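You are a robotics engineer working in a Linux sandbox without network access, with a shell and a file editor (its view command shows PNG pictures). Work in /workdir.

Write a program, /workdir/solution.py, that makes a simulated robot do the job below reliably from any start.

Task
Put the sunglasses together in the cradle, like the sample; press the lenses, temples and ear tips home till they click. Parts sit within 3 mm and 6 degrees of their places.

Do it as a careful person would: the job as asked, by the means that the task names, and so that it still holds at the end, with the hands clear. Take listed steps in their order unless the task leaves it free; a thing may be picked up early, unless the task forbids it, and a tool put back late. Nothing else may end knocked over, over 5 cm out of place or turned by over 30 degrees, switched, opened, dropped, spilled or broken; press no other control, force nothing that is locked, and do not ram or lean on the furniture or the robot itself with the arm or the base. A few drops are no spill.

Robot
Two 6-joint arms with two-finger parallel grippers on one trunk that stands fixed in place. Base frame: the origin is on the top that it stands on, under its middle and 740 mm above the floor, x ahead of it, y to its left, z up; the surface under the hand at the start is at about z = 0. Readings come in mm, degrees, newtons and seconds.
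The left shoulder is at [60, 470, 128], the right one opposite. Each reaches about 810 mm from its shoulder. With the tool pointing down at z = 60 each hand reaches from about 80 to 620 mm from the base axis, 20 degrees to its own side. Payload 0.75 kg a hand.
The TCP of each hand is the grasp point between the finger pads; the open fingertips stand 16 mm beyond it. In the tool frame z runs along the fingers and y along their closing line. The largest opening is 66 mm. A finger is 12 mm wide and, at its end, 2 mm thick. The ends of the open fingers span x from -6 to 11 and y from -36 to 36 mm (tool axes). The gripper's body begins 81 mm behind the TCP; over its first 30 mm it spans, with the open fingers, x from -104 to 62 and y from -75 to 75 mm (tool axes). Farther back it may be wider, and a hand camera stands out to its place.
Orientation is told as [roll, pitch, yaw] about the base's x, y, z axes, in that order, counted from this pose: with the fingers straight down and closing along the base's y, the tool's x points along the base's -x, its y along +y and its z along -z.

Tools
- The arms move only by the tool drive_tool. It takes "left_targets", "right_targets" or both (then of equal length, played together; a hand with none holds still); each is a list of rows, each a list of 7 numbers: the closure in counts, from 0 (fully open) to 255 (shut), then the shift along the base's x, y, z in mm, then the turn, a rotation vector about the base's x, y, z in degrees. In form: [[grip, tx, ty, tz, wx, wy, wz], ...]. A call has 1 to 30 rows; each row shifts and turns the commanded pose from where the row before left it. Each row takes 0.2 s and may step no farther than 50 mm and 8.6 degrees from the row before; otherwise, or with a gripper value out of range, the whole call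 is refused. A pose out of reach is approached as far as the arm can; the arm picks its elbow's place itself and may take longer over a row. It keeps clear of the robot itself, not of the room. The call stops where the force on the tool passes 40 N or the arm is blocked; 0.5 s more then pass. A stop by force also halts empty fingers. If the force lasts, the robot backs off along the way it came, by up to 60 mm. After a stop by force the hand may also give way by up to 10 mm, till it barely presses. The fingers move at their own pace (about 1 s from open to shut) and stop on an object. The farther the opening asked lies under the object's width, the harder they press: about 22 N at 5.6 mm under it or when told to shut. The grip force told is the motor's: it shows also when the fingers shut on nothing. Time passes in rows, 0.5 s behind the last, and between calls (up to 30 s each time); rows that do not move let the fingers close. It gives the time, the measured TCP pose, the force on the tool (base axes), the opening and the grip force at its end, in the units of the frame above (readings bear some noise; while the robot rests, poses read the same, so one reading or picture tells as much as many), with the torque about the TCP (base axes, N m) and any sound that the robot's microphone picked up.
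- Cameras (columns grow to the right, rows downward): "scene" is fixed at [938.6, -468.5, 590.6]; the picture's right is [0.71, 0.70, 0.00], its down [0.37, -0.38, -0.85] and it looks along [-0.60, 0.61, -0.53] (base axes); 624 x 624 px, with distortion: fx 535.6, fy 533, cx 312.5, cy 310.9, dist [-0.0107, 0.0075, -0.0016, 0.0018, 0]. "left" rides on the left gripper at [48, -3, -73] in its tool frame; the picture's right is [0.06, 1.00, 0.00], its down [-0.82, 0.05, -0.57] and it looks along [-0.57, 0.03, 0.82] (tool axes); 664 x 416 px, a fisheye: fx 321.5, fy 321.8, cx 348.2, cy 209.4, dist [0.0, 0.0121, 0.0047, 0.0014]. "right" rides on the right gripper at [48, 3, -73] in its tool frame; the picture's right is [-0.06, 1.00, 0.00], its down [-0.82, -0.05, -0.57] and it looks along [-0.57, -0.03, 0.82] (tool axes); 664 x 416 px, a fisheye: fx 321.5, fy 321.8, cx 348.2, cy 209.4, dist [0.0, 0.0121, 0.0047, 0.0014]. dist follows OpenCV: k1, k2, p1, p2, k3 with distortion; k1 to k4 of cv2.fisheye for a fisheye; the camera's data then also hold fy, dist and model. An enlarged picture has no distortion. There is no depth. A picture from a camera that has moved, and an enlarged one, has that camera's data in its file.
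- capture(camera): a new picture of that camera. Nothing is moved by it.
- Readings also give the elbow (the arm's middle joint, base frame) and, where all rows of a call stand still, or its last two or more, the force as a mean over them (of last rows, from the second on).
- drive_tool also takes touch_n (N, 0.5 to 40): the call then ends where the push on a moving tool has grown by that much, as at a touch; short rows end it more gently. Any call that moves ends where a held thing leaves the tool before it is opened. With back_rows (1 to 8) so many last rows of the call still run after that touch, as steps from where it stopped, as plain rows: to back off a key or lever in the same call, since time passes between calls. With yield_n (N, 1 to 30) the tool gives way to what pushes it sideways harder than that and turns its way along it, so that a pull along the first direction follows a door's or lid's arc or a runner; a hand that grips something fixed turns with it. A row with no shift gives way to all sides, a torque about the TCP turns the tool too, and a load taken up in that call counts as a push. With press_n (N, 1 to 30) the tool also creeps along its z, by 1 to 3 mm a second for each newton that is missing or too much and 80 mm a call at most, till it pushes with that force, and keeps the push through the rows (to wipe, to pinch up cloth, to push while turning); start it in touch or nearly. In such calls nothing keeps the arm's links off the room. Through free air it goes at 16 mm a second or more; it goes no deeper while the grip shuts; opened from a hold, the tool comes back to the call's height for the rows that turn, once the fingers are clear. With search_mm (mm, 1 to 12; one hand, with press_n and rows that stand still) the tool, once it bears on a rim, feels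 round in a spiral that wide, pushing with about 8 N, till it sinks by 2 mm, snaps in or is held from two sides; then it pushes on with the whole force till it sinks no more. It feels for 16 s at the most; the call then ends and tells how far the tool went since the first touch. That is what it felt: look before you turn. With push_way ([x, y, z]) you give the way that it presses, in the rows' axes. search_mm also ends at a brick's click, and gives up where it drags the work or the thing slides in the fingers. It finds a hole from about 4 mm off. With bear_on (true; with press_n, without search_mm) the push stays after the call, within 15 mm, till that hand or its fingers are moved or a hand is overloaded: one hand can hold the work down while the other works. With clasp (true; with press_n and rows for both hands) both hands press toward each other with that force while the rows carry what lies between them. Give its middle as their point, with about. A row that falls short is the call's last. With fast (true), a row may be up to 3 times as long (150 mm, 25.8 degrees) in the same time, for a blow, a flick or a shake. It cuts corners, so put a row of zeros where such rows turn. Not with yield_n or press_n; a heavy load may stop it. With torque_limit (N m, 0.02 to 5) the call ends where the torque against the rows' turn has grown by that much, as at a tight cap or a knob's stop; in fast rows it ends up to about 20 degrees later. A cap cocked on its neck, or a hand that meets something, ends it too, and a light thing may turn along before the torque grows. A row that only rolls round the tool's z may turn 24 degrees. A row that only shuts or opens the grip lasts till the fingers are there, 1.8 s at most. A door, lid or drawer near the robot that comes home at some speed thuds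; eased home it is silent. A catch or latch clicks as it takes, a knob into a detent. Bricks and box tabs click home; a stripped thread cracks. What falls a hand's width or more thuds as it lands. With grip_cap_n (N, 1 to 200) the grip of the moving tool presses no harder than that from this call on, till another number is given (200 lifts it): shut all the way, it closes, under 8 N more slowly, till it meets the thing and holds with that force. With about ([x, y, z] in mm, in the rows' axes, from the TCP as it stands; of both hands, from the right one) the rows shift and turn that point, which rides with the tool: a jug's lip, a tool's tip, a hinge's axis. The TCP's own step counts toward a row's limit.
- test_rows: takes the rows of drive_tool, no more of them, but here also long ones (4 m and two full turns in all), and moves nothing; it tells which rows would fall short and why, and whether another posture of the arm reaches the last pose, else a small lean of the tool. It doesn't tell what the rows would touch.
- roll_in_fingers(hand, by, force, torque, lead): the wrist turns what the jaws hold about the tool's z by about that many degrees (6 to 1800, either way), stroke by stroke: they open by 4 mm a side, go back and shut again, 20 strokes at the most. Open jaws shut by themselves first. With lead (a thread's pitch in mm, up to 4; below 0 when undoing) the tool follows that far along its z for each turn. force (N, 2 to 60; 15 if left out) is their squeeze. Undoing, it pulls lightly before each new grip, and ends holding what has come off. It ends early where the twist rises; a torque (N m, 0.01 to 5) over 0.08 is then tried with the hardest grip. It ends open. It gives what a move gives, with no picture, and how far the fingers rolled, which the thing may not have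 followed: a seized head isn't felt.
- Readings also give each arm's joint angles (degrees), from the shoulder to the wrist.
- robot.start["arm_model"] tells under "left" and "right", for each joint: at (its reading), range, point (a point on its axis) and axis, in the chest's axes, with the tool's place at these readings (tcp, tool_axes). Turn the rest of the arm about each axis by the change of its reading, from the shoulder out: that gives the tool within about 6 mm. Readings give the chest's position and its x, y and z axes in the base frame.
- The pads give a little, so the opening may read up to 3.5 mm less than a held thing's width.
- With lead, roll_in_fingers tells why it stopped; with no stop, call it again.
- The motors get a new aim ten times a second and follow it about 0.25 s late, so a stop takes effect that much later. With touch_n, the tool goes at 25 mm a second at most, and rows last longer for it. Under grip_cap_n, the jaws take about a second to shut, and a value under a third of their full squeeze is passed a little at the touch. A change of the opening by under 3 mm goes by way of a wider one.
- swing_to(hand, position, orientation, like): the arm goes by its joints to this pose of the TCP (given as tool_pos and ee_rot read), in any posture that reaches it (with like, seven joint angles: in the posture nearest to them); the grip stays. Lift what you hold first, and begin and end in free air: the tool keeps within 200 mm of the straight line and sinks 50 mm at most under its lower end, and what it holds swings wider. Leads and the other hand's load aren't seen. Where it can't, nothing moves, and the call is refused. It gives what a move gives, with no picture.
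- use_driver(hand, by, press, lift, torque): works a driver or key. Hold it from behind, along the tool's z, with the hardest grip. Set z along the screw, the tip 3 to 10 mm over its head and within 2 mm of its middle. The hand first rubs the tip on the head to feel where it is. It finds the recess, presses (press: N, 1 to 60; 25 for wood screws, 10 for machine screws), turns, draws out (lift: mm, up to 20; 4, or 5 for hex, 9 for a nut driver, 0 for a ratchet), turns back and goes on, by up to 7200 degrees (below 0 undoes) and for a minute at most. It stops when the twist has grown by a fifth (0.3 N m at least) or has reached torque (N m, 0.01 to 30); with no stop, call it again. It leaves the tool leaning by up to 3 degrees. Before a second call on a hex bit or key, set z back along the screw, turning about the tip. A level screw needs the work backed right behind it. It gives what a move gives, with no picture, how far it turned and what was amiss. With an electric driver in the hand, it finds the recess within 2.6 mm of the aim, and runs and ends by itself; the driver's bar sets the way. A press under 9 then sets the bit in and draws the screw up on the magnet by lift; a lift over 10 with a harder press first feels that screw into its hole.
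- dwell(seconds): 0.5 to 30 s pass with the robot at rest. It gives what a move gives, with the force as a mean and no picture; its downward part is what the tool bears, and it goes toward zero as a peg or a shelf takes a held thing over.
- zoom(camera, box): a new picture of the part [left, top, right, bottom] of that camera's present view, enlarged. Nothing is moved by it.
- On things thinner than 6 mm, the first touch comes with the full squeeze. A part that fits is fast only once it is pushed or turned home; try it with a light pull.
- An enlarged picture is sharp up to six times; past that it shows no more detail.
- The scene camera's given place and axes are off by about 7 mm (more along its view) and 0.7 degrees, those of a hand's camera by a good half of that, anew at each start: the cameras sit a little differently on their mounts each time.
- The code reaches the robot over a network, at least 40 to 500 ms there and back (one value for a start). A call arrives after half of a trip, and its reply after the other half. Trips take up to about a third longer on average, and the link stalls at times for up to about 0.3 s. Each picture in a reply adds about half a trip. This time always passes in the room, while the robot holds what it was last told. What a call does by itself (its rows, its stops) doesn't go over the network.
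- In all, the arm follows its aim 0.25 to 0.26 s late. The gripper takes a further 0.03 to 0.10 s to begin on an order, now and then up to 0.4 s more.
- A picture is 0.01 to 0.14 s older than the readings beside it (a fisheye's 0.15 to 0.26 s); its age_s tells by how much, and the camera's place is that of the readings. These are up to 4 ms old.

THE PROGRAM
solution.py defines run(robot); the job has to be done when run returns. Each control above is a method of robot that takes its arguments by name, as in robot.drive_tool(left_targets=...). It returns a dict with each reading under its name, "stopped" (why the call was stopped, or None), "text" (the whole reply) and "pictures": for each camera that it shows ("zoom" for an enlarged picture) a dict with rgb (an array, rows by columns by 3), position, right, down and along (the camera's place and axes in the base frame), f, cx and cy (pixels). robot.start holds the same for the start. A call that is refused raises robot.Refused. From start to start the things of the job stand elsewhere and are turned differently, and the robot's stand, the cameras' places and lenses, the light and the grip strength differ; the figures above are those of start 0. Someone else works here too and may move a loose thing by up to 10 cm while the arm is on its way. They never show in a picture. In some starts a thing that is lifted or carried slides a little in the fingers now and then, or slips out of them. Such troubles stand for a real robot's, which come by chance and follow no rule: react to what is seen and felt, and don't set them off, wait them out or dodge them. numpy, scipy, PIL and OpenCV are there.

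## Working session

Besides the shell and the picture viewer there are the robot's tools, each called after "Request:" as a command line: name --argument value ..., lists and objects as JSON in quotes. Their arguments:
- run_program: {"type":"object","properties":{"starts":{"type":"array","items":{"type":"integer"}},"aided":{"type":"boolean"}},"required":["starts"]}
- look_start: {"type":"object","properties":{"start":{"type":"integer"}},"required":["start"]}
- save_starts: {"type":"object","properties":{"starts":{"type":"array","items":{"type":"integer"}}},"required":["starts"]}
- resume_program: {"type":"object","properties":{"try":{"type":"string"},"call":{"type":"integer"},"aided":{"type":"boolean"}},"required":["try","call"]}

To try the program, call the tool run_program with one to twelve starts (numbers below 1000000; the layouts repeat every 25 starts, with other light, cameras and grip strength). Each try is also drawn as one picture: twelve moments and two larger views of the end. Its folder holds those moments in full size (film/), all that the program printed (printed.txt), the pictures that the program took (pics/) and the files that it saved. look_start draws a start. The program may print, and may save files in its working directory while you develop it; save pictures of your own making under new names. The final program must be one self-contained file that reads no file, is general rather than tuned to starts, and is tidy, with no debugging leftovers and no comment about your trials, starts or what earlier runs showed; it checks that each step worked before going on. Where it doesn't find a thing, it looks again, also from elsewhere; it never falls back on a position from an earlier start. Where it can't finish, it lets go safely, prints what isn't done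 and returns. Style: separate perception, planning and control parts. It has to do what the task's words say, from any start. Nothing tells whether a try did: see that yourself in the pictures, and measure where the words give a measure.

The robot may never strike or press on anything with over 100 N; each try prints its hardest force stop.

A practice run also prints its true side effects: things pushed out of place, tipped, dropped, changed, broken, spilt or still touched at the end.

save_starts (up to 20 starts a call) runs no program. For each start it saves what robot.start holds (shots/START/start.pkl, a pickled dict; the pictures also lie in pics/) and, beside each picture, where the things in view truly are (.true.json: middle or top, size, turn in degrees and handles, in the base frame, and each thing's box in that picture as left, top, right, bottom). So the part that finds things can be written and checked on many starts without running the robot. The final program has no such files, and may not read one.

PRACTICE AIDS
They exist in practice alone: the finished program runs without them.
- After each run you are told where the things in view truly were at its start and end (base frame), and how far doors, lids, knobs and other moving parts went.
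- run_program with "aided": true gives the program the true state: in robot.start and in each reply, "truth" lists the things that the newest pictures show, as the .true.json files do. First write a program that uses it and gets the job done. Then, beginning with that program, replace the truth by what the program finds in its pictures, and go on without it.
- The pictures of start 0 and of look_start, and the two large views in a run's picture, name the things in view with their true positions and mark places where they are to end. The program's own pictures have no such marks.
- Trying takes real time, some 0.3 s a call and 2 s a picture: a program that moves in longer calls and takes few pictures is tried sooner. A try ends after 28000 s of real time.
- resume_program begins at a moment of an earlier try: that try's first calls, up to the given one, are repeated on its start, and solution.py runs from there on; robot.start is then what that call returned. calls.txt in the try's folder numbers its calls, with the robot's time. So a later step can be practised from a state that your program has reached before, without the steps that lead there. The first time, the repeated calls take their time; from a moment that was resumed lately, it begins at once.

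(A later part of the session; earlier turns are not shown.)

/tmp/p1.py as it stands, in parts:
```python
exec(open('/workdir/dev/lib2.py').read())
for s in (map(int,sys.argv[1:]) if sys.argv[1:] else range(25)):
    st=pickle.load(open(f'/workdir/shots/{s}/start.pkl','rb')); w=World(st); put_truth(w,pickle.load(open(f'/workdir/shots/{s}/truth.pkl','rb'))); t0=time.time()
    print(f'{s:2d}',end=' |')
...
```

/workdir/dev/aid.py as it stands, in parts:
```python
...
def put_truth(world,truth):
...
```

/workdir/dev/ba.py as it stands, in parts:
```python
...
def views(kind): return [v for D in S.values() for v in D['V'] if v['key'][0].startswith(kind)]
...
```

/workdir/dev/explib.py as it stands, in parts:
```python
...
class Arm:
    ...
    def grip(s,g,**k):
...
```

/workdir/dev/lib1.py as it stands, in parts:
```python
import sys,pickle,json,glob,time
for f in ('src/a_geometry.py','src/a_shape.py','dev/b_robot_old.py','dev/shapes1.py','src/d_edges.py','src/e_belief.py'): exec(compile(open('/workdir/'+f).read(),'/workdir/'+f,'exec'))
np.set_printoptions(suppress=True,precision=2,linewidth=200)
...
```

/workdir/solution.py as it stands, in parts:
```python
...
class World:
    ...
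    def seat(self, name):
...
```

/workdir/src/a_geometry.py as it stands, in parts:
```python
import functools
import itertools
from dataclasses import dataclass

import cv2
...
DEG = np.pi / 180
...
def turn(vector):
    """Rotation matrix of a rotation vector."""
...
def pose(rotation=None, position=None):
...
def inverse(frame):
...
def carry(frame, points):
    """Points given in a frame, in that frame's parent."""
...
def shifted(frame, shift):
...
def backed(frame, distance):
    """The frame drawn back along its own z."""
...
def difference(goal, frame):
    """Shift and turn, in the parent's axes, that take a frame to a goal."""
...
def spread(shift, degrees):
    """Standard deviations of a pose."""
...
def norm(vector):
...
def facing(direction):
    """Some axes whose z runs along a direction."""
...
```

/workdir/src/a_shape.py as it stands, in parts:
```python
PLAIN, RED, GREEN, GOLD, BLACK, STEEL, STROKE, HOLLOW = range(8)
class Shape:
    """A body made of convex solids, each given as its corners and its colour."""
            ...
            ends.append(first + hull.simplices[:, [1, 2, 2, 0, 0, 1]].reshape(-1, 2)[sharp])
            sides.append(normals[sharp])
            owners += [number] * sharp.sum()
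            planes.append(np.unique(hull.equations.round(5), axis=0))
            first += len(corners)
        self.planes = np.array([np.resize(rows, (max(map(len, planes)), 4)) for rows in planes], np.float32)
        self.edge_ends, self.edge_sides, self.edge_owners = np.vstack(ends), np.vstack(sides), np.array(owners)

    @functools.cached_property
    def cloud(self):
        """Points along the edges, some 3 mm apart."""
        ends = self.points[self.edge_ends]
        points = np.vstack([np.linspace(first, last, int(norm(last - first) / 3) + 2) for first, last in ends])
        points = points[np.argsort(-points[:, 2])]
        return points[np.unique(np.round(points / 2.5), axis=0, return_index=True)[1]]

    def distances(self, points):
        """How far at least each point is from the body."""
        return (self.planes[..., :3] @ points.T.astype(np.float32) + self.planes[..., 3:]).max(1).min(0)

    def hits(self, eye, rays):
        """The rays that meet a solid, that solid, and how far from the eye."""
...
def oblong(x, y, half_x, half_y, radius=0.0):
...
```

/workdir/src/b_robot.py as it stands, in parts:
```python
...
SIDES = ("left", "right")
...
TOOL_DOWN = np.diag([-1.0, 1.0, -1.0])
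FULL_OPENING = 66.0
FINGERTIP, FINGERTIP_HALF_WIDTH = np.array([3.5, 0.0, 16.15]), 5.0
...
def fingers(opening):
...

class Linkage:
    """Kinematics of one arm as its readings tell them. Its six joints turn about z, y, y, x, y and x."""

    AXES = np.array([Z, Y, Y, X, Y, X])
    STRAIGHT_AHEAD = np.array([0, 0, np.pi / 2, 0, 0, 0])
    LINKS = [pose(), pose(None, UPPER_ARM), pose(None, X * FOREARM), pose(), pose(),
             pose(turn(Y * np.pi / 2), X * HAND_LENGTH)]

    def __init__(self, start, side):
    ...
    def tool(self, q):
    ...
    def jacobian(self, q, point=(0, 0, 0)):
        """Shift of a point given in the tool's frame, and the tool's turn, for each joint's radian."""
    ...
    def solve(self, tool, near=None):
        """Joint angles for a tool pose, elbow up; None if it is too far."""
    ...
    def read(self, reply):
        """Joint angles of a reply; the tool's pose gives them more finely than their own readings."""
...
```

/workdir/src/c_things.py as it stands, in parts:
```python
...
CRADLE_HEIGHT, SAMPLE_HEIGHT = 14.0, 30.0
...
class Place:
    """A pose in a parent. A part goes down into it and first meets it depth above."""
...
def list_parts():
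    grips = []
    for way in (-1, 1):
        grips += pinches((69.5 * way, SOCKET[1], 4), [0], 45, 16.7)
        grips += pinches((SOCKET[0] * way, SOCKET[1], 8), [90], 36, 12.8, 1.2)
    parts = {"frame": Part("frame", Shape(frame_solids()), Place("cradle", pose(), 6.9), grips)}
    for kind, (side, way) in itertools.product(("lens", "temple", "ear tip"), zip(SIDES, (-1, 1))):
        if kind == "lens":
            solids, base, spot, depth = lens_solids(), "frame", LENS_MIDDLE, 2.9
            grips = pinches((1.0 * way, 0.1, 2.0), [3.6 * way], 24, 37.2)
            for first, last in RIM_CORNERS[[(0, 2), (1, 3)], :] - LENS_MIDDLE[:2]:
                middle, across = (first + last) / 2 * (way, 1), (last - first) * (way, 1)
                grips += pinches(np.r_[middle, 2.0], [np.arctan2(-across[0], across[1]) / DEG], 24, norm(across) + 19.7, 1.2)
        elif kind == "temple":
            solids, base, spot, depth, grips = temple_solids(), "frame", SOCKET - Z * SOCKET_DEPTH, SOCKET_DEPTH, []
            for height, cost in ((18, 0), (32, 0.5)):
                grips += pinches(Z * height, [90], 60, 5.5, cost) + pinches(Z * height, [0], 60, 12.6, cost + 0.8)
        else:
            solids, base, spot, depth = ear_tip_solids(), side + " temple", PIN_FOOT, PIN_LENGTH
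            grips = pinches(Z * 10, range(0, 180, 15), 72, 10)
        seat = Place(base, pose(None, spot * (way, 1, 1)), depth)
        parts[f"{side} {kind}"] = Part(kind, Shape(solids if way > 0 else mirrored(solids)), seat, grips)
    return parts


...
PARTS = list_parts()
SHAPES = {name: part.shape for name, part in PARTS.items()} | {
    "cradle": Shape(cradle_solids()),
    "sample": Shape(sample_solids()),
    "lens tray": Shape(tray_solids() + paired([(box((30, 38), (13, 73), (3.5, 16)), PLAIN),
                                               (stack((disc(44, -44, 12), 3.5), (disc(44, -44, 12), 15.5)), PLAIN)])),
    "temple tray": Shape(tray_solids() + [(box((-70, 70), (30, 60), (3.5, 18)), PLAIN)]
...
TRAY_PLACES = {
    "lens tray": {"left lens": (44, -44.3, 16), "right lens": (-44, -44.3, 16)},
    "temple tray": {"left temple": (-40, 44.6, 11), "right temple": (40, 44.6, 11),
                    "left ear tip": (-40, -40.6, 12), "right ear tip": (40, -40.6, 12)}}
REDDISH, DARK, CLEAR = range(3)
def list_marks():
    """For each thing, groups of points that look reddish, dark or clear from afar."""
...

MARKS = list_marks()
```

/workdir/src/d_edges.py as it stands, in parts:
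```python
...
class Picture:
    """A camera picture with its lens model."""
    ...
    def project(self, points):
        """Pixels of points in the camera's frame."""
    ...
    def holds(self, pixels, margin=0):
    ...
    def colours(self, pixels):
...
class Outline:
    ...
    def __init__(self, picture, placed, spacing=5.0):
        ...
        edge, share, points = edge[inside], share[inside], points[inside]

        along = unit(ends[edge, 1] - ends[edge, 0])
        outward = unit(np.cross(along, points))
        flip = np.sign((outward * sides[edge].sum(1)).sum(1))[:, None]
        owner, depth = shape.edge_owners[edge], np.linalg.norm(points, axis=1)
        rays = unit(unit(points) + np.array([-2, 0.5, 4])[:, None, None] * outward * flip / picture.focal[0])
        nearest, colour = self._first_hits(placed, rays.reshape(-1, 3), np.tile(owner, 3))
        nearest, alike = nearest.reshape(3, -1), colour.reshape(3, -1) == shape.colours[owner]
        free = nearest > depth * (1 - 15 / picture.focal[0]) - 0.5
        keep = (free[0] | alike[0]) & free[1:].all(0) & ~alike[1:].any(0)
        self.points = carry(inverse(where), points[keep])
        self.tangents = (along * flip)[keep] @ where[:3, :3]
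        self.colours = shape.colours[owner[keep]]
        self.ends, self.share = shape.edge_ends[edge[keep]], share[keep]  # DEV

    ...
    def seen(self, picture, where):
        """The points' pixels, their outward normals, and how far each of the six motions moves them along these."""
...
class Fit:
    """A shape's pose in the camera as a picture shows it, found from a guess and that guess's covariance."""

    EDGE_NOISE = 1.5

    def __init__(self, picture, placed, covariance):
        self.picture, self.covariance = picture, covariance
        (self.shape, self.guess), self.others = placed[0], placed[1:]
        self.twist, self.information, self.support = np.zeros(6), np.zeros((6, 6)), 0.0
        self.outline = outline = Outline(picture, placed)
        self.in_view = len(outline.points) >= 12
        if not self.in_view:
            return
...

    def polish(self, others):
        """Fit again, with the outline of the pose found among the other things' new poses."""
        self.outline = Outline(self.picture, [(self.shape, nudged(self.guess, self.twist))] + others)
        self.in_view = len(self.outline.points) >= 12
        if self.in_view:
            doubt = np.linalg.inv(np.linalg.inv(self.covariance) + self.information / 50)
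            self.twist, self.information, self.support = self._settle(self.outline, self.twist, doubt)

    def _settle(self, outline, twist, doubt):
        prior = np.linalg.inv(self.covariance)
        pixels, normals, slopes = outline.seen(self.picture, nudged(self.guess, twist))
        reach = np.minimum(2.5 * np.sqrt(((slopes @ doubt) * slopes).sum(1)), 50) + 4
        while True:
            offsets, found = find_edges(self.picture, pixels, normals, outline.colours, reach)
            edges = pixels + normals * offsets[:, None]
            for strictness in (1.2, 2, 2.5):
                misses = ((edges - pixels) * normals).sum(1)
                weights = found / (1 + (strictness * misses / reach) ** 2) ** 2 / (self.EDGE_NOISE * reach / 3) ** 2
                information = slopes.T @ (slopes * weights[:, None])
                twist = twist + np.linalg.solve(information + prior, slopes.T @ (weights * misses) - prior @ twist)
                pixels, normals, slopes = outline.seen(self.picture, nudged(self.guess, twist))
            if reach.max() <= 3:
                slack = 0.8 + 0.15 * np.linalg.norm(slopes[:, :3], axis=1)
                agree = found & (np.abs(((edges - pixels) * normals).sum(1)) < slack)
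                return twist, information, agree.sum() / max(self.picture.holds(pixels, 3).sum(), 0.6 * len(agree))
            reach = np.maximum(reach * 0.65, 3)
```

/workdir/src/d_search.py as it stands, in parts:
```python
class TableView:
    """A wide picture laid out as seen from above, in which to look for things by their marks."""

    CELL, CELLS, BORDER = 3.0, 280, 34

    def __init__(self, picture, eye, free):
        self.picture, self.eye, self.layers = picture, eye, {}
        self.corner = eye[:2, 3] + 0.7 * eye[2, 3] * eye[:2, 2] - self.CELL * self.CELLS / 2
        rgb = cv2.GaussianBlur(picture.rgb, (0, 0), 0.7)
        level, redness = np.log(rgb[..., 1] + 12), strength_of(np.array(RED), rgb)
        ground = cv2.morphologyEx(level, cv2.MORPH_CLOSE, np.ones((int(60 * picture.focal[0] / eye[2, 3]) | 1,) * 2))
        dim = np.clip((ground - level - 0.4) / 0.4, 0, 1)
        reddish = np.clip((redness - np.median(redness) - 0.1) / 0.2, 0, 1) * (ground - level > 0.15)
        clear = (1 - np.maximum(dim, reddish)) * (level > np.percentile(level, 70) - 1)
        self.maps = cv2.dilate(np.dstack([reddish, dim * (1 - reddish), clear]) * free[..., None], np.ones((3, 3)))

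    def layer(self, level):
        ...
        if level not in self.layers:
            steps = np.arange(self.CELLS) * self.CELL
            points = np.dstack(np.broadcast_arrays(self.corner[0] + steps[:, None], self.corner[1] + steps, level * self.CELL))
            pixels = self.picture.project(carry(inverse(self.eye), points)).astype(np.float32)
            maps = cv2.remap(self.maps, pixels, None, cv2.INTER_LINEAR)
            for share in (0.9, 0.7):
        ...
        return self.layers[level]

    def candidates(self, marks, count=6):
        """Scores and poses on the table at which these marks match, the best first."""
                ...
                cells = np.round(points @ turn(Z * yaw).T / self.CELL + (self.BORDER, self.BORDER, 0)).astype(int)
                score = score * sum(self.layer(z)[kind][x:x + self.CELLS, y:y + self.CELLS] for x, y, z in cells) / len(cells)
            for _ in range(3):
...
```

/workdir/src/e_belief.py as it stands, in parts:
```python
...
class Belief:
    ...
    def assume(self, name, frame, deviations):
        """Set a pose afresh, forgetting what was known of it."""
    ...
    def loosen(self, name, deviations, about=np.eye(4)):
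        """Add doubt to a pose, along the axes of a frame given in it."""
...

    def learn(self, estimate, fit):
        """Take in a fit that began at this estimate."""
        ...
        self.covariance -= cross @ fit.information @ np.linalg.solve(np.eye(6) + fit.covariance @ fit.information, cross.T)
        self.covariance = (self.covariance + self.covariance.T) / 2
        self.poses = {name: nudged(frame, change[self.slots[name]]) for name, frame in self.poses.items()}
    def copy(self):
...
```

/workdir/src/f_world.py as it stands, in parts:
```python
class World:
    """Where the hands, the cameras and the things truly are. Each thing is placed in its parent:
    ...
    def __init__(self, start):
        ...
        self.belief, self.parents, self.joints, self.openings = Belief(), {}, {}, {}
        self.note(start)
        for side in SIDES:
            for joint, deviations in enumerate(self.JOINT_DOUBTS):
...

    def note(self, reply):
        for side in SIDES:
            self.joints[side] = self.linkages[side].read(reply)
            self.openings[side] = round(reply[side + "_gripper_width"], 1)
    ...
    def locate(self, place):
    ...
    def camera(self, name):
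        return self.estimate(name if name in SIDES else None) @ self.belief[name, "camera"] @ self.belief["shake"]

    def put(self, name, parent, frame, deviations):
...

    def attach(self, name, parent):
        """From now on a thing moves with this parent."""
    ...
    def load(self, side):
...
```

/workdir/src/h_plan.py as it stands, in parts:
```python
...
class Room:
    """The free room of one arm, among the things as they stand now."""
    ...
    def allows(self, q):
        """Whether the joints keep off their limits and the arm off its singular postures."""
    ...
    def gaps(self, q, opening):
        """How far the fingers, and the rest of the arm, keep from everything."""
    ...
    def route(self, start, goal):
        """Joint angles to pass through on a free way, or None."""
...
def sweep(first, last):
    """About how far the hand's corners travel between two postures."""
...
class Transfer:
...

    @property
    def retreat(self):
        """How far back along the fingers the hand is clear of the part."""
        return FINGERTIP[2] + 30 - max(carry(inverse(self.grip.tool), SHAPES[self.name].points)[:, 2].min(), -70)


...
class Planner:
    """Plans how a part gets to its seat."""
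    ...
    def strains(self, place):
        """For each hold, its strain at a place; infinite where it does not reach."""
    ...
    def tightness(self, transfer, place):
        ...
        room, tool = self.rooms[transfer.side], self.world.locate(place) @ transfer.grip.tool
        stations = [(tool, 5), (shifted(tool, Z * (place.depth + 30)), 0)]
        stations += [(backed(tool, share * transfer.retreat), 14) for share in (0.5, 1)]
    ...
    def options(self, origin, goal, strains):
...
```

```bash
cd /workdir; python3 - <<'E'
s=open('src/h_plan.py').read()
s=s.replace('''    @property
    def retreat(self):
        """How far back along the fingers the hand is clear of the part."""
        return FINGERTIP[2] + 30 - max(carry(inverse(self.grip.tool), SHAPES[self.name].points)[:, 2].min(), -70)
''','''    @functools.cached_property
    def retreat(self):
        """How far back along the fingers the hand is clear of the part."""
        points = carry(inverse(self.grip.tool), SHAPES[self.name].cloud)
        return next(way for way in range(45, 300, 5) if JAWS.distances(points + Z * way).min() > 22)
''')
s=s.replace("stations = [(tool, 5), (shifted","stations = [(shifted(tool, 1.5 * Z), 5), (shifted")
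open('src/h_plan.py','w').write(s)
s=open('src/b_robot.py').read()
s=s.replace('''class Linkage:''','''JAWS = Shape([(fingers(FULL_OPENING).points[:16], PLAIN)])


class Linkage:''')
open('src/b_robot.py','w').write(s)
s=open('src/c_things.py').read()
s=s.replace("((18, 0), (32, 0.5))","((18, 0), (32, 0.5), (48, 1.2))")
open('src/c_things.py','w').write(s)
E
python3 /tmp/p1.py 5 7 8 11 13 21
cat > /tmp/p2.py <<'E'
exec(open('/workdir/dev/lib2.py').read())
s=int(sys.argv[1]); n=sys.argv[2]
st=pickle.load(open(f'/workdir/shots/{s}/start.pkl','rb')); w=World(st); put_truth(w,pickle.load(open(f'/workdir/shots/{s}/truth.pkl','rb')))
for k,p in PARTS.items():
    if p.kind==PARTS[n].kind: break
    w.put(k,p.seat.parent,p.seat.pose,spread(1,1))
P=Planner(w,n); o=Place(w.parents[n],w.belief.poses[n],7); seat=PARTS[n].seat
for t in P.options(o,seat,.3*P.strains(o)+P.strains(seat))[:7]:
    R=P.rooms[t.side]; out=''
    for pl in (o,seat):
        T=w.locate(pl)@t.grip.tool; out+=' || '+str((w.solve(t.side,T)/DEG).round().astype(int))
        for T in (T,shifted(T,Z*40),backed(T,t.retreat)):
            q=w.solve(t.side,T); out+=' '+(str(np.round(R.gaps(q,t.grip.width+10)).astype(int)) if R.allows(q) else 'NA')
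    print(t.side,t.grip.width,round(np.arcsin(-t.grip.tool[2,0])/DEG),round(carry(t.grip.tool,FINGERTIP)[2]),t.retreat,round(t.cost,1),out)
E
python3 /tmp/p2.py 5 "left temple"; python3 /tmp/p2.py 8 "right temple"; python3 /tmp/p2.py 8 "right ear tip"; python3 /tmp/p2.py 11 "left temple"
```

```text
 5 |Fr w17  -0 0.5|Lr w37   8 1.1|Rr w37   4 0.8|Ll w 6 -40 2.6|Rl w 6  20 1.0|Ll w10  36 1.5|Rl w10  36 0.9|1.1
 7 |Fl w17  -0 0.6|Lr w37  -0 0.5>Ll w37   4 0.9|Rr w37  -0 0.5>Rl w37  12 1.4|Rl w13 -20 3.2|Ll w 6  -0 0.3|Rl w10  36 1.4|Ll w10  12 0.5|15.7
 8 |Fr w17  15 1.0|Lr w37 -20 2.6|Rr w37  -8 1.5|Rl w13 -40 5.1|Ll w 6  20 1.1|Ll w10  24 0.7|  -------------  |1.0
11 |Fr w13  12 2.0|Lr w50  12 2.7|Rr w50  12 2.4|Ll w13 -40 4.6|Rl w 6  20 1.1|Ll w10  48 2.6|Rl w10  24 0.7|7.1
13 |Fr w17  15 0.8|Rr w37   4 0.9|Lr w37  -0 0.7|Rl w 6  40 1.7|Ll w 6  30 1.0|Rl w10  48 1.9|Ll w10  36 1.2|1.0
21 |Fr w17  -0 0.5|Rr w37  12 1.4|Lr w37   4 0.8|Rl w 6  50 2.0|Ll w 6  20 0.8|Rl w10  36 1.3|Ll w10  24 1.0|0.9
left 5.5 40 21 55 1.4  || [-38  39  76 -18 101 154] [15 -9] [37 20] [36 98] || [-44  53  48 -30  50  50] [ 9 65] [ 39 102] [44 94]
left 5.5 50 22 50 1.7  || [-37  46  68 -22 112 154] [ 13 -15] [39  8] NA || [-42  49  61 -49  39  69] [ 9 48] [40 88] [37 61]
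left 5.5 -40 21 55 1.7  || [-38  40  74 -18 102 -26] [14  4] [40 35] [31 80] || [ -43   52   51  -31   48 -128] [ 9 29] [42 55] [47 47]
left 5.5 40 35 55 1.9  || [-38  38  75 -18 103 153] [26  0] [48 30] [ 48 112] || [-44  52  47 -29  51  49] [18 79] [ 49 116] [ 54 103]
left 5.5 -50 22 50 2.1  || [-37  47  66 -22 112 -26] [ 9 -3] [31 22] NA || [ -42   48   62  -51   38 -109] [ 9 14] [43 45] [40 17]
left 5.5 50 36 45 2.1  || [-37  45  67 -22 113 153] [22 -9] [49 17] NA || [-42  48  60 -48  40  67] [19 62] [ 53 102] [46 72]
left 5.5 -40 35 55 2.2  || [-38  39  74 -18 103 -26] [24 15] [49 45] [43 94] || [ -43   51   50  -30   50 -130] [20 38] [53 69] [58 56]
left 12.6 50 22 45 2.4  || [ -49   36   86   11  107 -168] [ 10 -14] [13 -1] [10 24] || [-46  52  55 -39  33  53] [ 8 19] [41 53] [35 36]
left 12.6 40 21 55 2.7  || [ -48   29   93    9   97 -168] [  9 -15] [15  1] [11 25] || [-47  58  38 -22  49  35] [ 8 31] [38 74] [ 43 107]
left 12.6 -40 21 55 2.7  || [-48  31  92   9  97  12] [ 10 -15] [13 16] [10 29] || [ -47   56   42  -23   47 -144] [ 9 16] [41 46] [46 88]
left 12.6 -50 22 50 2.8  || [-49  37  85  10 107  12] [ 10 -13] [13 12] [ 9 21] || [ -46   51   57  -41   32 -125] [ 9 -3] [44 25] [40 40]
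left 12.6 50 36 45 2.8  || [ -49   35   86   11  108 -168] [12 -5] [15  6] [11 25] || [-46  51  54 -38  35  51] [19 29] [53 71] [45 49]
left 12.6 60 22 45 3.0  || [ -49   43   80   12  116 -168] [10 -6] [12  2] NA || [-45  50  65 -71  26  84] [9 8] [46 37] [33 20]
left 12.6 -50 36 50 3.3  || [-49  36  85  11 108  12] [11 -5] [13 21] [10 30] || [ -46   50   56  -40   33 -127] [20  6] [57 35] [52 49]
left 10 48 14 50 1.1  || [ -35   42   75   10  110 -168] [ 1 -6] [27 18] NA || [-50  44  53 -10  36  14] [ 7 21] [27 51] [46 35]
left 10 48 14 50 1.4  || [ -39   40   79   17  106 -159] [-2 -5] [27 19] [ 5 40] || [-46  48  46 -28  45  40] [ 8 24] [27 54] [46 32]
left 10 -48 14 60 1.6  || [-30  45  71   2 112   2] [-12  -1] [19 27] NA || [-55  43  55  15  35 160] [ 7 35] [29 38] [ 56 125]
left 10 -48 14 55 1.6  || [-35  44  73  10 110  12] [-3 -2] [21 27] NA || [ -50   43   56  -11   34 -166] [7 6] [29 27] [51 55]
left 10 60 14 45 1.7  || [ -40   48   71   21  117 -159] [-5 -1] NA NA || [-45  43  62 -55  30  66] [8 2] [31 37] [39 12]
left 10 -48 14 50 1.8  || [-39  41  78  17 106  20] [-5  2] [20 28] [ 1 25] || [ -46   47   49  -30   43 -139] [ 8 -3] [29 24] [45 47]
left 10 -48 14 65 1.9  || [-25  44  72  -7 111  -8] [-2 11] [18 27] NA || [-59  48  47  32  46 135] [ 7 29] [29 59] [ 61 130]
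left 12.6 40 21 55 2.2  || [-24  16 116 -51  55 116] [  9 -14] [15  2] [11 26] || [-54  53  48  19  43 -30] [ 8 31] [38 74] [43 94]
left 12.6 -40 21 55 2.6  || [-23  16 116 -51  55 -63] [ 10 -14] [13 17] [10 29] || [-55  52  51  20  41 149] [ 9 16] [41 46] [46 66]
left 12.6 50 22 45 2.7  || [-20  19 118 -61  61 128] [ 10 -14] [13 -1] [10 24] || [-55  48  62  38  27 -49] [ 8 19] [41 53] [35 36]
left 12.6 40 35 55 2.7  || [-24  14 115 -50  57 114] [13 -6] [18 12] [12 37] || [-54  52  46  18  45 -29] [18 41] [ 49 117] [ 53 103]
left 12.6 -40 35 55 3.1  || [-23  15 116 -50  57 -65] [12 -3] [15 27] [11 38] || [-55  51  50  19  43 150] [20 26] [53 70] [57 73]
left 12.6 50 36 45 3.2  || [-20  17 117 -60  62 126] [12 -5] [15  6] [11 25] || [-55  47  61  36  29 -46] [19 29] [53 71] [45 49]
left 12.6 -50 22 50 3.3  || [-19  20 118 -61  61 -51] [ 10 -13] [13 12] [ 9 21] || [-56  47  64  40  26 129] [ 9 -3] [44 25] [40 40]
```

```bash
cd /workdir; python3 - <<'E'
s=open('src/d_edges.py').read()
s=s.replace("""        nearest, alike = nearest.reshape(3, -1), colour.reshape(3, -1) == shape.colours[owner]
""","""        nearest, colour = nearest.reshape(3, -1), colour.reshape(3, -1)
        alike = (colour == shape.colours[owner]) | ((colour == HOLLOW) & (shape.colours[owner] == RED))
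""")
s=s.replace('''    def _settle(self''','''    def travel(self):
        """How far, in mm, the outline was seen to lie from the guess."""
        slopes = self.outline.seen(self.picture, self.guess)[2]
        return np.abs(slopes @ self.twist / np.linalg.norm(slopes[:, :3], axis=1)).max()

    def _settle(self''')
s=s.replace('''    EDGE_NOISE = 1.5
''','''    EDGE_NOISE, LEAST_SUPPORT = 1.5, 0.5
''')
s=s.replace('''    def polish(''','''    @property
    def found(self):
        return self.in_view and self.support >= self.LEAST_SUPPORT

    def polish(''')
open('src/d_edges.py','w').write(s)

s=open('src/d_search.py').read()
s=s.replace("CELL, CELLS, BORDER = 3.0, 280, 34","CORNER, CELL, ROWS, COLUMNS, BORDER = np.array([-330, -600]), 3.0, 320, 400, 36")
s=s.replace("        self.corner = eye[:2, 3] + 0.7 * eye[2, 3] * eye[:2, 2] - self.CELL * self.CELLS / 2\n","")
s=s.replace("""            steps = np.arange(self.CELLS) * self.CELL
            points = np.dstack(np.broadcast_arrays(self.corner[0] + steps[:, None], self.corner[1] + steps, level * self.CELL))
""","""            cells = np.dstack(np.broadcast_arrays(*np.indices((self.ROWS, self.COLUMNS)), level))
            points = cells * self.CELL + np.r_[self.CORNER, 0]
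""")
s=s.replace("[x:x + self.CELLS, y:y + self.CELLS]","[x:x + self.ROWS, y:y + self.COLUMNS]").replace("self.corner","self.CORNER")
open('src/d_search.py','w').write(s)

s=open('src/e_belief.py').read()
a=s.index('    def learn('); b=s.index('        self.covariance = (self.covariance +')
s=s[:a]+'''    def learn(self, estimate, twist, information):
        """Take in a fit that began at this estimate and moved it by a twist."""
        cross, doubt = self.covariance @ estimate.slopes.T, self.doubt(estimate)
        change = cross @ np.linalg.solve(doubt, twist)
        self.covariance -= cross @ information @ np.linalg.solve(np.eye(6) + doubt @ information, cross.T)
'''+s[b:]
open('src/e_belief.py','w').write(s)

s=open('src/f_world.py').read()
s=s.replace('''        self.note(start)
''','''        self.clicks = 0
        self.note(start)
''')
s=s.replace('''    def note(self, reply):
''','''    def note(self, reply):
        self.clicks += len(re.findall(r"^heard:.*(snap|click)", reply.get("text", ""), re.MULTILINE))
''')
s=s.replace('''    def attach(''','''    def lay(self, name, frame):
        """Put a thing somewhere on the table. A part may lie on something; a tray comes with its parts."""
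        if name not in self.parents:
            for part, spot in TRAY_PLACES.get(name, {}).items():
                self.put(part, name, pose(None, spot), spread((0.5, 0.5, 0.1), (0.3, 0.3, 1)))
        self.put(name, None, frame, spread(0, 0))
        doubt = spread((60, 60, 6), (7, 7, 20)) if name in PARTS else spread((60, 60, 0.1), (0.05, 0.05, 20))
        self.belief.loosen(name, doubt, pose(frame[:3, :3].T, SHAPES[name].centres.mean(0)))

    def family(self, name):
        """A thing and all that is on it."""
        return [name] + [member for child, parent in self.parents.items() if parent == name for member in self.family(child)]

    def snapshot(self):
        return self.belief.copy(), dict(self.parents)

    def restore(self, snapshot):
        self.belief, self.parents = snapshot[0].copy(), dict(snapshot[1])

    def attach(''')
open('src/f_world.py','w').write(s)
s=open('src/a_geometry.py').read()
s=s.replace("import itertools\n","import itertools\nimport re\n").replace("import dataclass\n","import dataclass, replace\n")
open('src/a_geometry.py','w').write(s)

s=open('src/c_things.py').read()
s=s.replace('''MARKS = list_marks()
''','''def resting_poses(name):
    """The ways in which a thing may lie by itself at the origin."""
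    if name in PARTS and PARTS[name].kind in ("temple", "ear tip"):
        return [pose(turn(Y * way * np.pi / 2), (-35 * way, 0, 8)) for way in (1, -1)]
    return [pose(None, Z * {"cradle": CRADLE_HEIGHT, "sample": SAMPLE_HEIGHT}.get(name, 6 * (name in PARTS)))]


MARKS = list_marks()


''')
open('src/c_things.py','w').write(s)
E
cat > src/g_eyes.py <<'E'
class Eyes:
    """Takes pictures of things and corrects the world by them."""

    def __init__(self, robot, world):
        self.robot, self.world = robot, world
        self.views = {name: Picture(data) for name, data in robot.start["pictures"].items()}

    def enlarge(self, camera, points, margin):
        """A picture that reaches a margin beyond those points that are in view."""
        view, local = self.views[camera], carry(inverse(self.world.camera(camera).pose), points)
        local = local[(local[:, 2] > 0.62 * np.linalg.norm(local, axis=1)) & view.holds(view.project(local))]
        local = local if len(local) else np.array([30 * Z])
        flat = local[:, :2] / local[:, 2:]
        middle = (flat.min(0) + flat.max(0)) / 2
        half = max(np.ptp(flat, axis=0).max() / 2 + margin / local[:, 2].mean(), view.size[0] / view.focal[0] / 12)
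        corners = np.sort(view.project(np.c_[oblong(*middle, half, half), np.ones(4)]), axis=0)
        frame = corners[1:3].clip(0, view.size).ravel().tolist()
        # A picture is older than its readings, so the arm has to rest first.
        self.world.note(self.robot.dwell(seconds=0.5))
        return Picture(self.robot.zoom(camera=camera, box=frame)["pictures"]["zoom"])

    def corners(self, names):
        return np.vstack([carry(self.world.pose(name), SHAPES[name].points) for name in names])

    def unsureness(self, camera, name):
        """The standard deviation, in mm, of a thing's place before a camera."""
        doubt = self.world.belief.doubt(self.world.camera(camera).inverse() @ self.world.estimate(name))
        return np.sqrt(np.linalg.eigvalsh(doubt[:3, :3])[-1])

    def look(self, camera, name, points=None, margin=10.0):
        """Take a picture of a thing, or of some points on it, and fit it."""
        points = self.corners([name]) if points is None else points
        return self.fit(camera, self.enlarge(camera, points, margin + 2.5 * self.unsureness(camera, name)), name)

    def look_at_fingers(self, side):
        tips = FINGERTIP + np.outer((-0.5, 0.5), Y) * self.world.openings[side]
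        return self.fit(side, self.enlarge(side, carry(self.world.tool(side), tips), 24), side)

    def fit(self, camera, picture, name):
        """Fit a thing to a picture and, if it is found, learn from that."""
        world, placed = self.world, self._placed(camera, name)
        shape, where = placed[0]
        middle = shape.centres.mean(0)
        ray = middle - inverse(where)[:3, 3]
        world.belief.assume("misfit", pose(), spread(0, 0))
        across = 0.08 + 0.0008 * norm(ray)
        world.belief.loosen("misfit", spread((across, across, 0.004 * norm(ray)), (0.3, 0.3, 0.1)), pose(facing(ray), middle))
        estimate = world.camera(camera).inverse() @ world.estimate(name) @ world.belief["misfit"]
        fit, before = Fit(picture, placed, world.belief.doubt(estimate)), world.snapshot()
        if fit.in_view:
            world.belief.learn(estimate, fit.twist, fit.information)
            fit.polish(self._placed(camera, name)[1:])
            world.restore(before)
        if fit.found:
            world.belief.learn(estimate, fit.twist, fit.information)
        return fit

    def fit_load(self, side, picture):
        """Fit what a hand holds. Its pose in the hand is taken anew only if it is seen to have slid."""
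        world, name, before = self.world, self.world.load(side), self.world.snapshot()
        pinch = inverse(world.belief.poses[name]) @ pose(None, FINGERTIP)
        for scale in (1, 4):
            world.belief.loosen(name, scale * spread((1, 0.3, 1), (1, 3, 1)), pinch)
            fit = self.fit(side, picture, name)
            if not fit.found or fit.travel() < 0.5:
                world.restore(before)
            if fit.found:
                break
        return fit

    def _placed(self, camera, name):
        eye, bodies = inverse(self.world.camera(camera).pose), self.world.bodies()
        bodies.pop((camera, "hand"), None)
        return [(shape, eye @ frame) for shape, frame in [bodies.pop(name), *bodies.values()]]

    def search(self, camera, names, least_score):
        """Look for things anywhere in a camera's view. Tells which were found."""
        world, found, view = self.world, [], None
        world.note(self.robot.dwell(seconds=0.5))
        picture = Picture(self.robot.capture(camera=camera)["pictures"][camera])
        for name in names:
            view = view or TableView(picture, world.camera(camera).pose, self._beside_fingers(camera))
            before, guesses = world.snapshot(), []
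            for rest in resting_poses(name):
                world.lay(name, rest)
                marks = [(kind, carry(world.pose(member), points)) for member in world.family(name)
                         for kind, points in MARKS.get(member, ()) if kind != CLEAR or member not in world.parents.values()]
                guesses += [(score, place @ rest) for score, place in view.candidates(marks)]
            world.restore(before)
            guesses = sorted((guess for guess in guesses if not self._taken(name, guess[1])), key=lambda guess: -guess[0])
            self.guesses = guesses  # DEV
            if guesses and guesses[0][0] > least_score:
                if self._confirm(camera, name, [frame for score, frame in guesses if score > 0.7 * guesses[0][0]]):
                    found, view = found + [name], None
        return found

    def _beside_fingers(self, camera):
        """A mask of the view that the camera's own fingers leave."""
        view = self.views[camera]
        free = np.ones(view.size[::-1], np.float32)
        for corners, _ in fingers(self.world.openings[camera]).solids[:2] if camera in SIDES else ():
            local = carry(inverse(self.world.belief.poses[camera, "camera"]), corners)
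            pixels = view.project(np.linspace(local[:, None], local, 6).reshape(-1, 3))
            cv2.fillConvexPoly(free, cv2.convexHull(pixels.astype(np.int32)), 0)
        return cv2.erode(free, np.ones((13, 13)))

    def _taken(self, name, frame):
        """Whether something that looks alike is known to be there."""
        alike = [other for other in self.world.parents if other != name and other.split()[-1] in ("sample", name.split()[-1])]
        return any(norm(difference(frame, self.world.pose(other))[:2]) < (70 if other == "sample" else 25) for other in alike)

    def _confirm(self, camera, name, guesses):
        """Try guessed poses of a thing on a closer picture, and keep the one that fits best."""
        world, before, results = self.world, self.world.snapshot(), []
        world.lay(name, guesses[0])
        members = [member for member in world.family(name) if member in MARKS]
        picture = self.enlarge(camera, self.corners(members), 15)
        for frame in guesses:
            if norm(difference(frame, guesses[0])[:2]) < 120:
                world.restore(before)
                world.lay(name, frame)
                estimate = world.camera(camera).inverse() @ world.estimate(name) @ pose(frame[:3, :3].T)
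                world.belief.learn(estimate, np.zeros(6), np.diag(spread((7, 7, 20), (20, 20, 6)) ** -2))
                fits = [self.fit(camera, picture, member) for member in members]
                if any(fit.found for fit in fits):
                    support = np.average([fit.support for fit in fits], weights=[len(fit.outline.points) for fit in fits])
                    results.append((support, world.snapshot()))
        support, best = max(results, key=lambda result: result[0], default=(0, before))
        world.restore(best if support > 0.65 else before)
        return support > 0.65


E
sed -i '/"shake", pose/d; s/ @ self.belief\["shake"\]//' src/f_world.py
cat > src/k_arm.py <<'E'
# ======================================================================================
# Control: one arm.
# ======================================================================================

class Trouble(Exception):
    """A step has not worked."""


class Arm:
    """The joints are soft: each rests off its aim by a sag, and by a band of friction against its motion."""

    BANDS = np.array([0.25, 0.57, 0.43, 0.12, 0.06, 0.35]) * DEG
    USUAL_SAG = np.array([0, -0.9, -0.5, 0, 0, 0]) * DEG
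    STIFFNESS = np.array([43, 265, 227, 20, 37, 10.4]) * 1000

    def __init__(self, robot, world, side):
        self.robot, self.world, self.side, self.linkage = robot, world, side, world.linkages[side]
        self.closure, self.sag, self.anchored = 0, self.USUAL_SAG, False
        self.aim = self.joints + self.sag

    @property
    def joints(self):
        return self.world.joints[self.side]

    @property
    def tool(self):
        return self.world.tool(self.side)

    def anchor(self):
        """Make the robot's commanded pose, which no reading tells, the known aim."""
        tool = self.linkage.tool(self.aim)
        angles = Rotation.from_matrix(tool[:3, :3] @ TOOL_DOWN).as_euler("xyz", degrees=True)
        with contextlib.suppress(self.robot.Refused):
            self.world.note(self.robot.swing_to(hand=self.side, position=tool[:3, 3].tolist(), orientation=angles.tolist()))
            self.anchored = True

    def drive(self, aims):
        """Run a row for each of these joint aims."""
        for first in range(0, len(aims), 30):
            tools = [self.linkage.tool(q) for q in [self.aim, *aims[first:first + 30]]]
            steps = [difference(after, before) / spread(1, 1) for before, after in itertools.pairwise(tools)]
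            reply = self.robot.drive_tool(**{self.side + "_targets": [[self.closure, *step.tolist()] for step in steps]})
            self.world.note(reply)
            self.aim = aims[first + len(steps) - 1]
            if reply["stopped"] or "out of reach" in reply["text"]:
                self.aim, self.anchored = self.joints + self.sag, False
                raise Trouble(f"the {self.side} arm stopped: {reply['stopped'] or 'out of reach'}")

    def follow(self, postures):
        """Pass through postures, a row for each, leading every joint by its friction."""
        leads = [(self.aim - self.joints - self.sag).clip(-self.BANDS, self.BANDS)]
        for step in np.diff([self.joints, *postures], axis=0):
            leads.append((leads[-1] + 4 * step).clip(-self.BANDS, self.BANDS))
        self.drive(postures + self.sag + leads[1:])

    def travel(self, goal):
        """Go to a posture by a free route."""
        if not self.anchored:
            self.anchor()
        way = Room(self.world, self.side).route(self.joints, goal)
        if way is None:
            raise Trouble(f"the {self.side} arm has no free way")
        fine = np.vstack([np.linspace(first, last, int(sweep(first, last) / 8) + 2) for first, last in itertools.pairwise(way)])
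        steps = np.array([difference(*pair) for pair in itertools.pairwise(map(self.linkage.tool, fine))]) / spread(38, 7)
        times = np.r_[0, np.cumsum(np.linalg.norm(steps.reshape(-1, 2, 3), axis=2).max(1))]
        marks = np.r_[np.arange(0.5, times[-1] - 0.3), max(times[-1] - 0.3, 0), times[-1]]
        self.sag = self.USUAL_SAG
        self.follow(np.array([np.interp(marks, times, joint) for joint in fine.T]).T)
        self.sag = self.sag + (goal - self.joints).clip(-0.5 * DEG, 0.5 * DEG)

    def park(self):
        heading = turn(Z * 10 * DEG * -np.sign(self.linkage.shoulder[1]))
        q = self.linkage.solve(pose(heading @ turn(Y * 10 * DEG) @ TOOL_DOWN, self.linkage.shoulder + heading @ (270, 0, 160)))
        if sweep(q, self.joints) > 30:
            self.travel(q)

    def posture(self, tool, near=None):
        q = self.world.solve(self.side, tool, near)
        if q is None:
            raise Trouble(f"a place is out of the {self.side} arm's reach")
        return q

    def glide(self, goal, stride=10.0):
        """Take the tool straight to a pose, to within a few mm."""
        start, way = self.tool, difference(goal, self.tool)
        count = int(max(norm(way[:3]) / stride, norm(way[3:]) / (5 * DEG))) + 1
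        tools = [pose(turn(step[3:]) @ start[:3, :3], start[:3, 3] + step[:3]) for step in np.linspace(0, way, count + 1)[1:]]
        postures = np.array([self.posture(tool, self.joints) for tool in tools])
        self.follow(postures)
        self.sag = self.sag + (postures[-1] - self.joints).clip(-0.5 * DEG, 0.5 * DEG)

    def nudge(self, way, point, may_touch=False):
        """Move a point of the tool by a few mm. The command only shifts, which keeps the wrist steady."""
        before, chance = self.joints, np.random.default_rng(0)
        pull = self.aim - before - self.sag
        to_joints = np.linalg.inv(self.linkage.jacobian(self.aim))[:, :3]
        to_point = self.linkage.jacobian(before, point)[:3]
        best, noise = np.zeros(3), 0.7 * np.vstack([np.eye(3), -np.eye(3)])[:, None]
        for size in (5, 1.5, 0.5):
            steps = best + chance.normal(0, size, (600, 3))
            pulls = pull + (steps + noise) @ to_joints.T
            misses = (pulls - pulls.clip(-0.9 * self.BANDS, 0.9 * self.BANDS)) @ to_point.T - way
            best = steps[((misses ** 2).mean(0) + 0.004 * steps ** 2).sum(1).argmin()]
        aim = self.linkage.solve(shifted(self.linkage.tool(self.aim), best), self.aim)
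        if aim is None:
            raise Trouble(f"the {self.side} arm is stretched out")
        self.drive([aim])
        if not may_touch:
            pull, moved_by = self.aim - self.joints - self.sag, self.joints - before
            expected = np.where(abs(moved_by) > 0.1 * DEG, np.sign(moved_by) * self.BANDS, pull.clip(-self.BANDS, self.BANDS))
            self.sag = self.sag + pull - (0.4 * pull + 0.6 * expected).clip(-self.BANDS, self.BANDS)

    def settle(self, spot, point, tolerance):
        """Bring a point of the tool to a spot, in free air. Tells whether it got there."""
        for _ in range(10):
            miss = spot - carry(self.tool, point)
            print('     settle', miss.round(2))  # DEV
            if norm(miss / tolerance) < 1:
                return True
            self.nudge(miss, point)
        return False

    def push(self, spot, point, force):
        """Push a point of the tool down toward a spot, so that it bears on it with a force."""
        q = self.posture(shifted(self.tool, spot - carry(self.tool, point)), self.joints)
        give = -force * self.linkage.jacobian(q, point)[2] / self.STIFFNESS
        aim = q + self.sag + give + self.BANDS * np.tanh(3 * give / self.BANDS)
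        self.drive([(self.aim + aim) / 2, aim])

    def relax(self):
        self.drive([self.joints + self.sag])

    def open_to(self, opening):
        closure = int(np.clip(round(255 * (1 - opening / FULL_OPENING)), 0, 255))
        if closure != self.closure:
            self.closure = closure
            self.drive([self.aim])


E
sed -i 's/^import functools/import contextlib\nimport functools/' src/a_geometry.py
```

```text
(no output)
```

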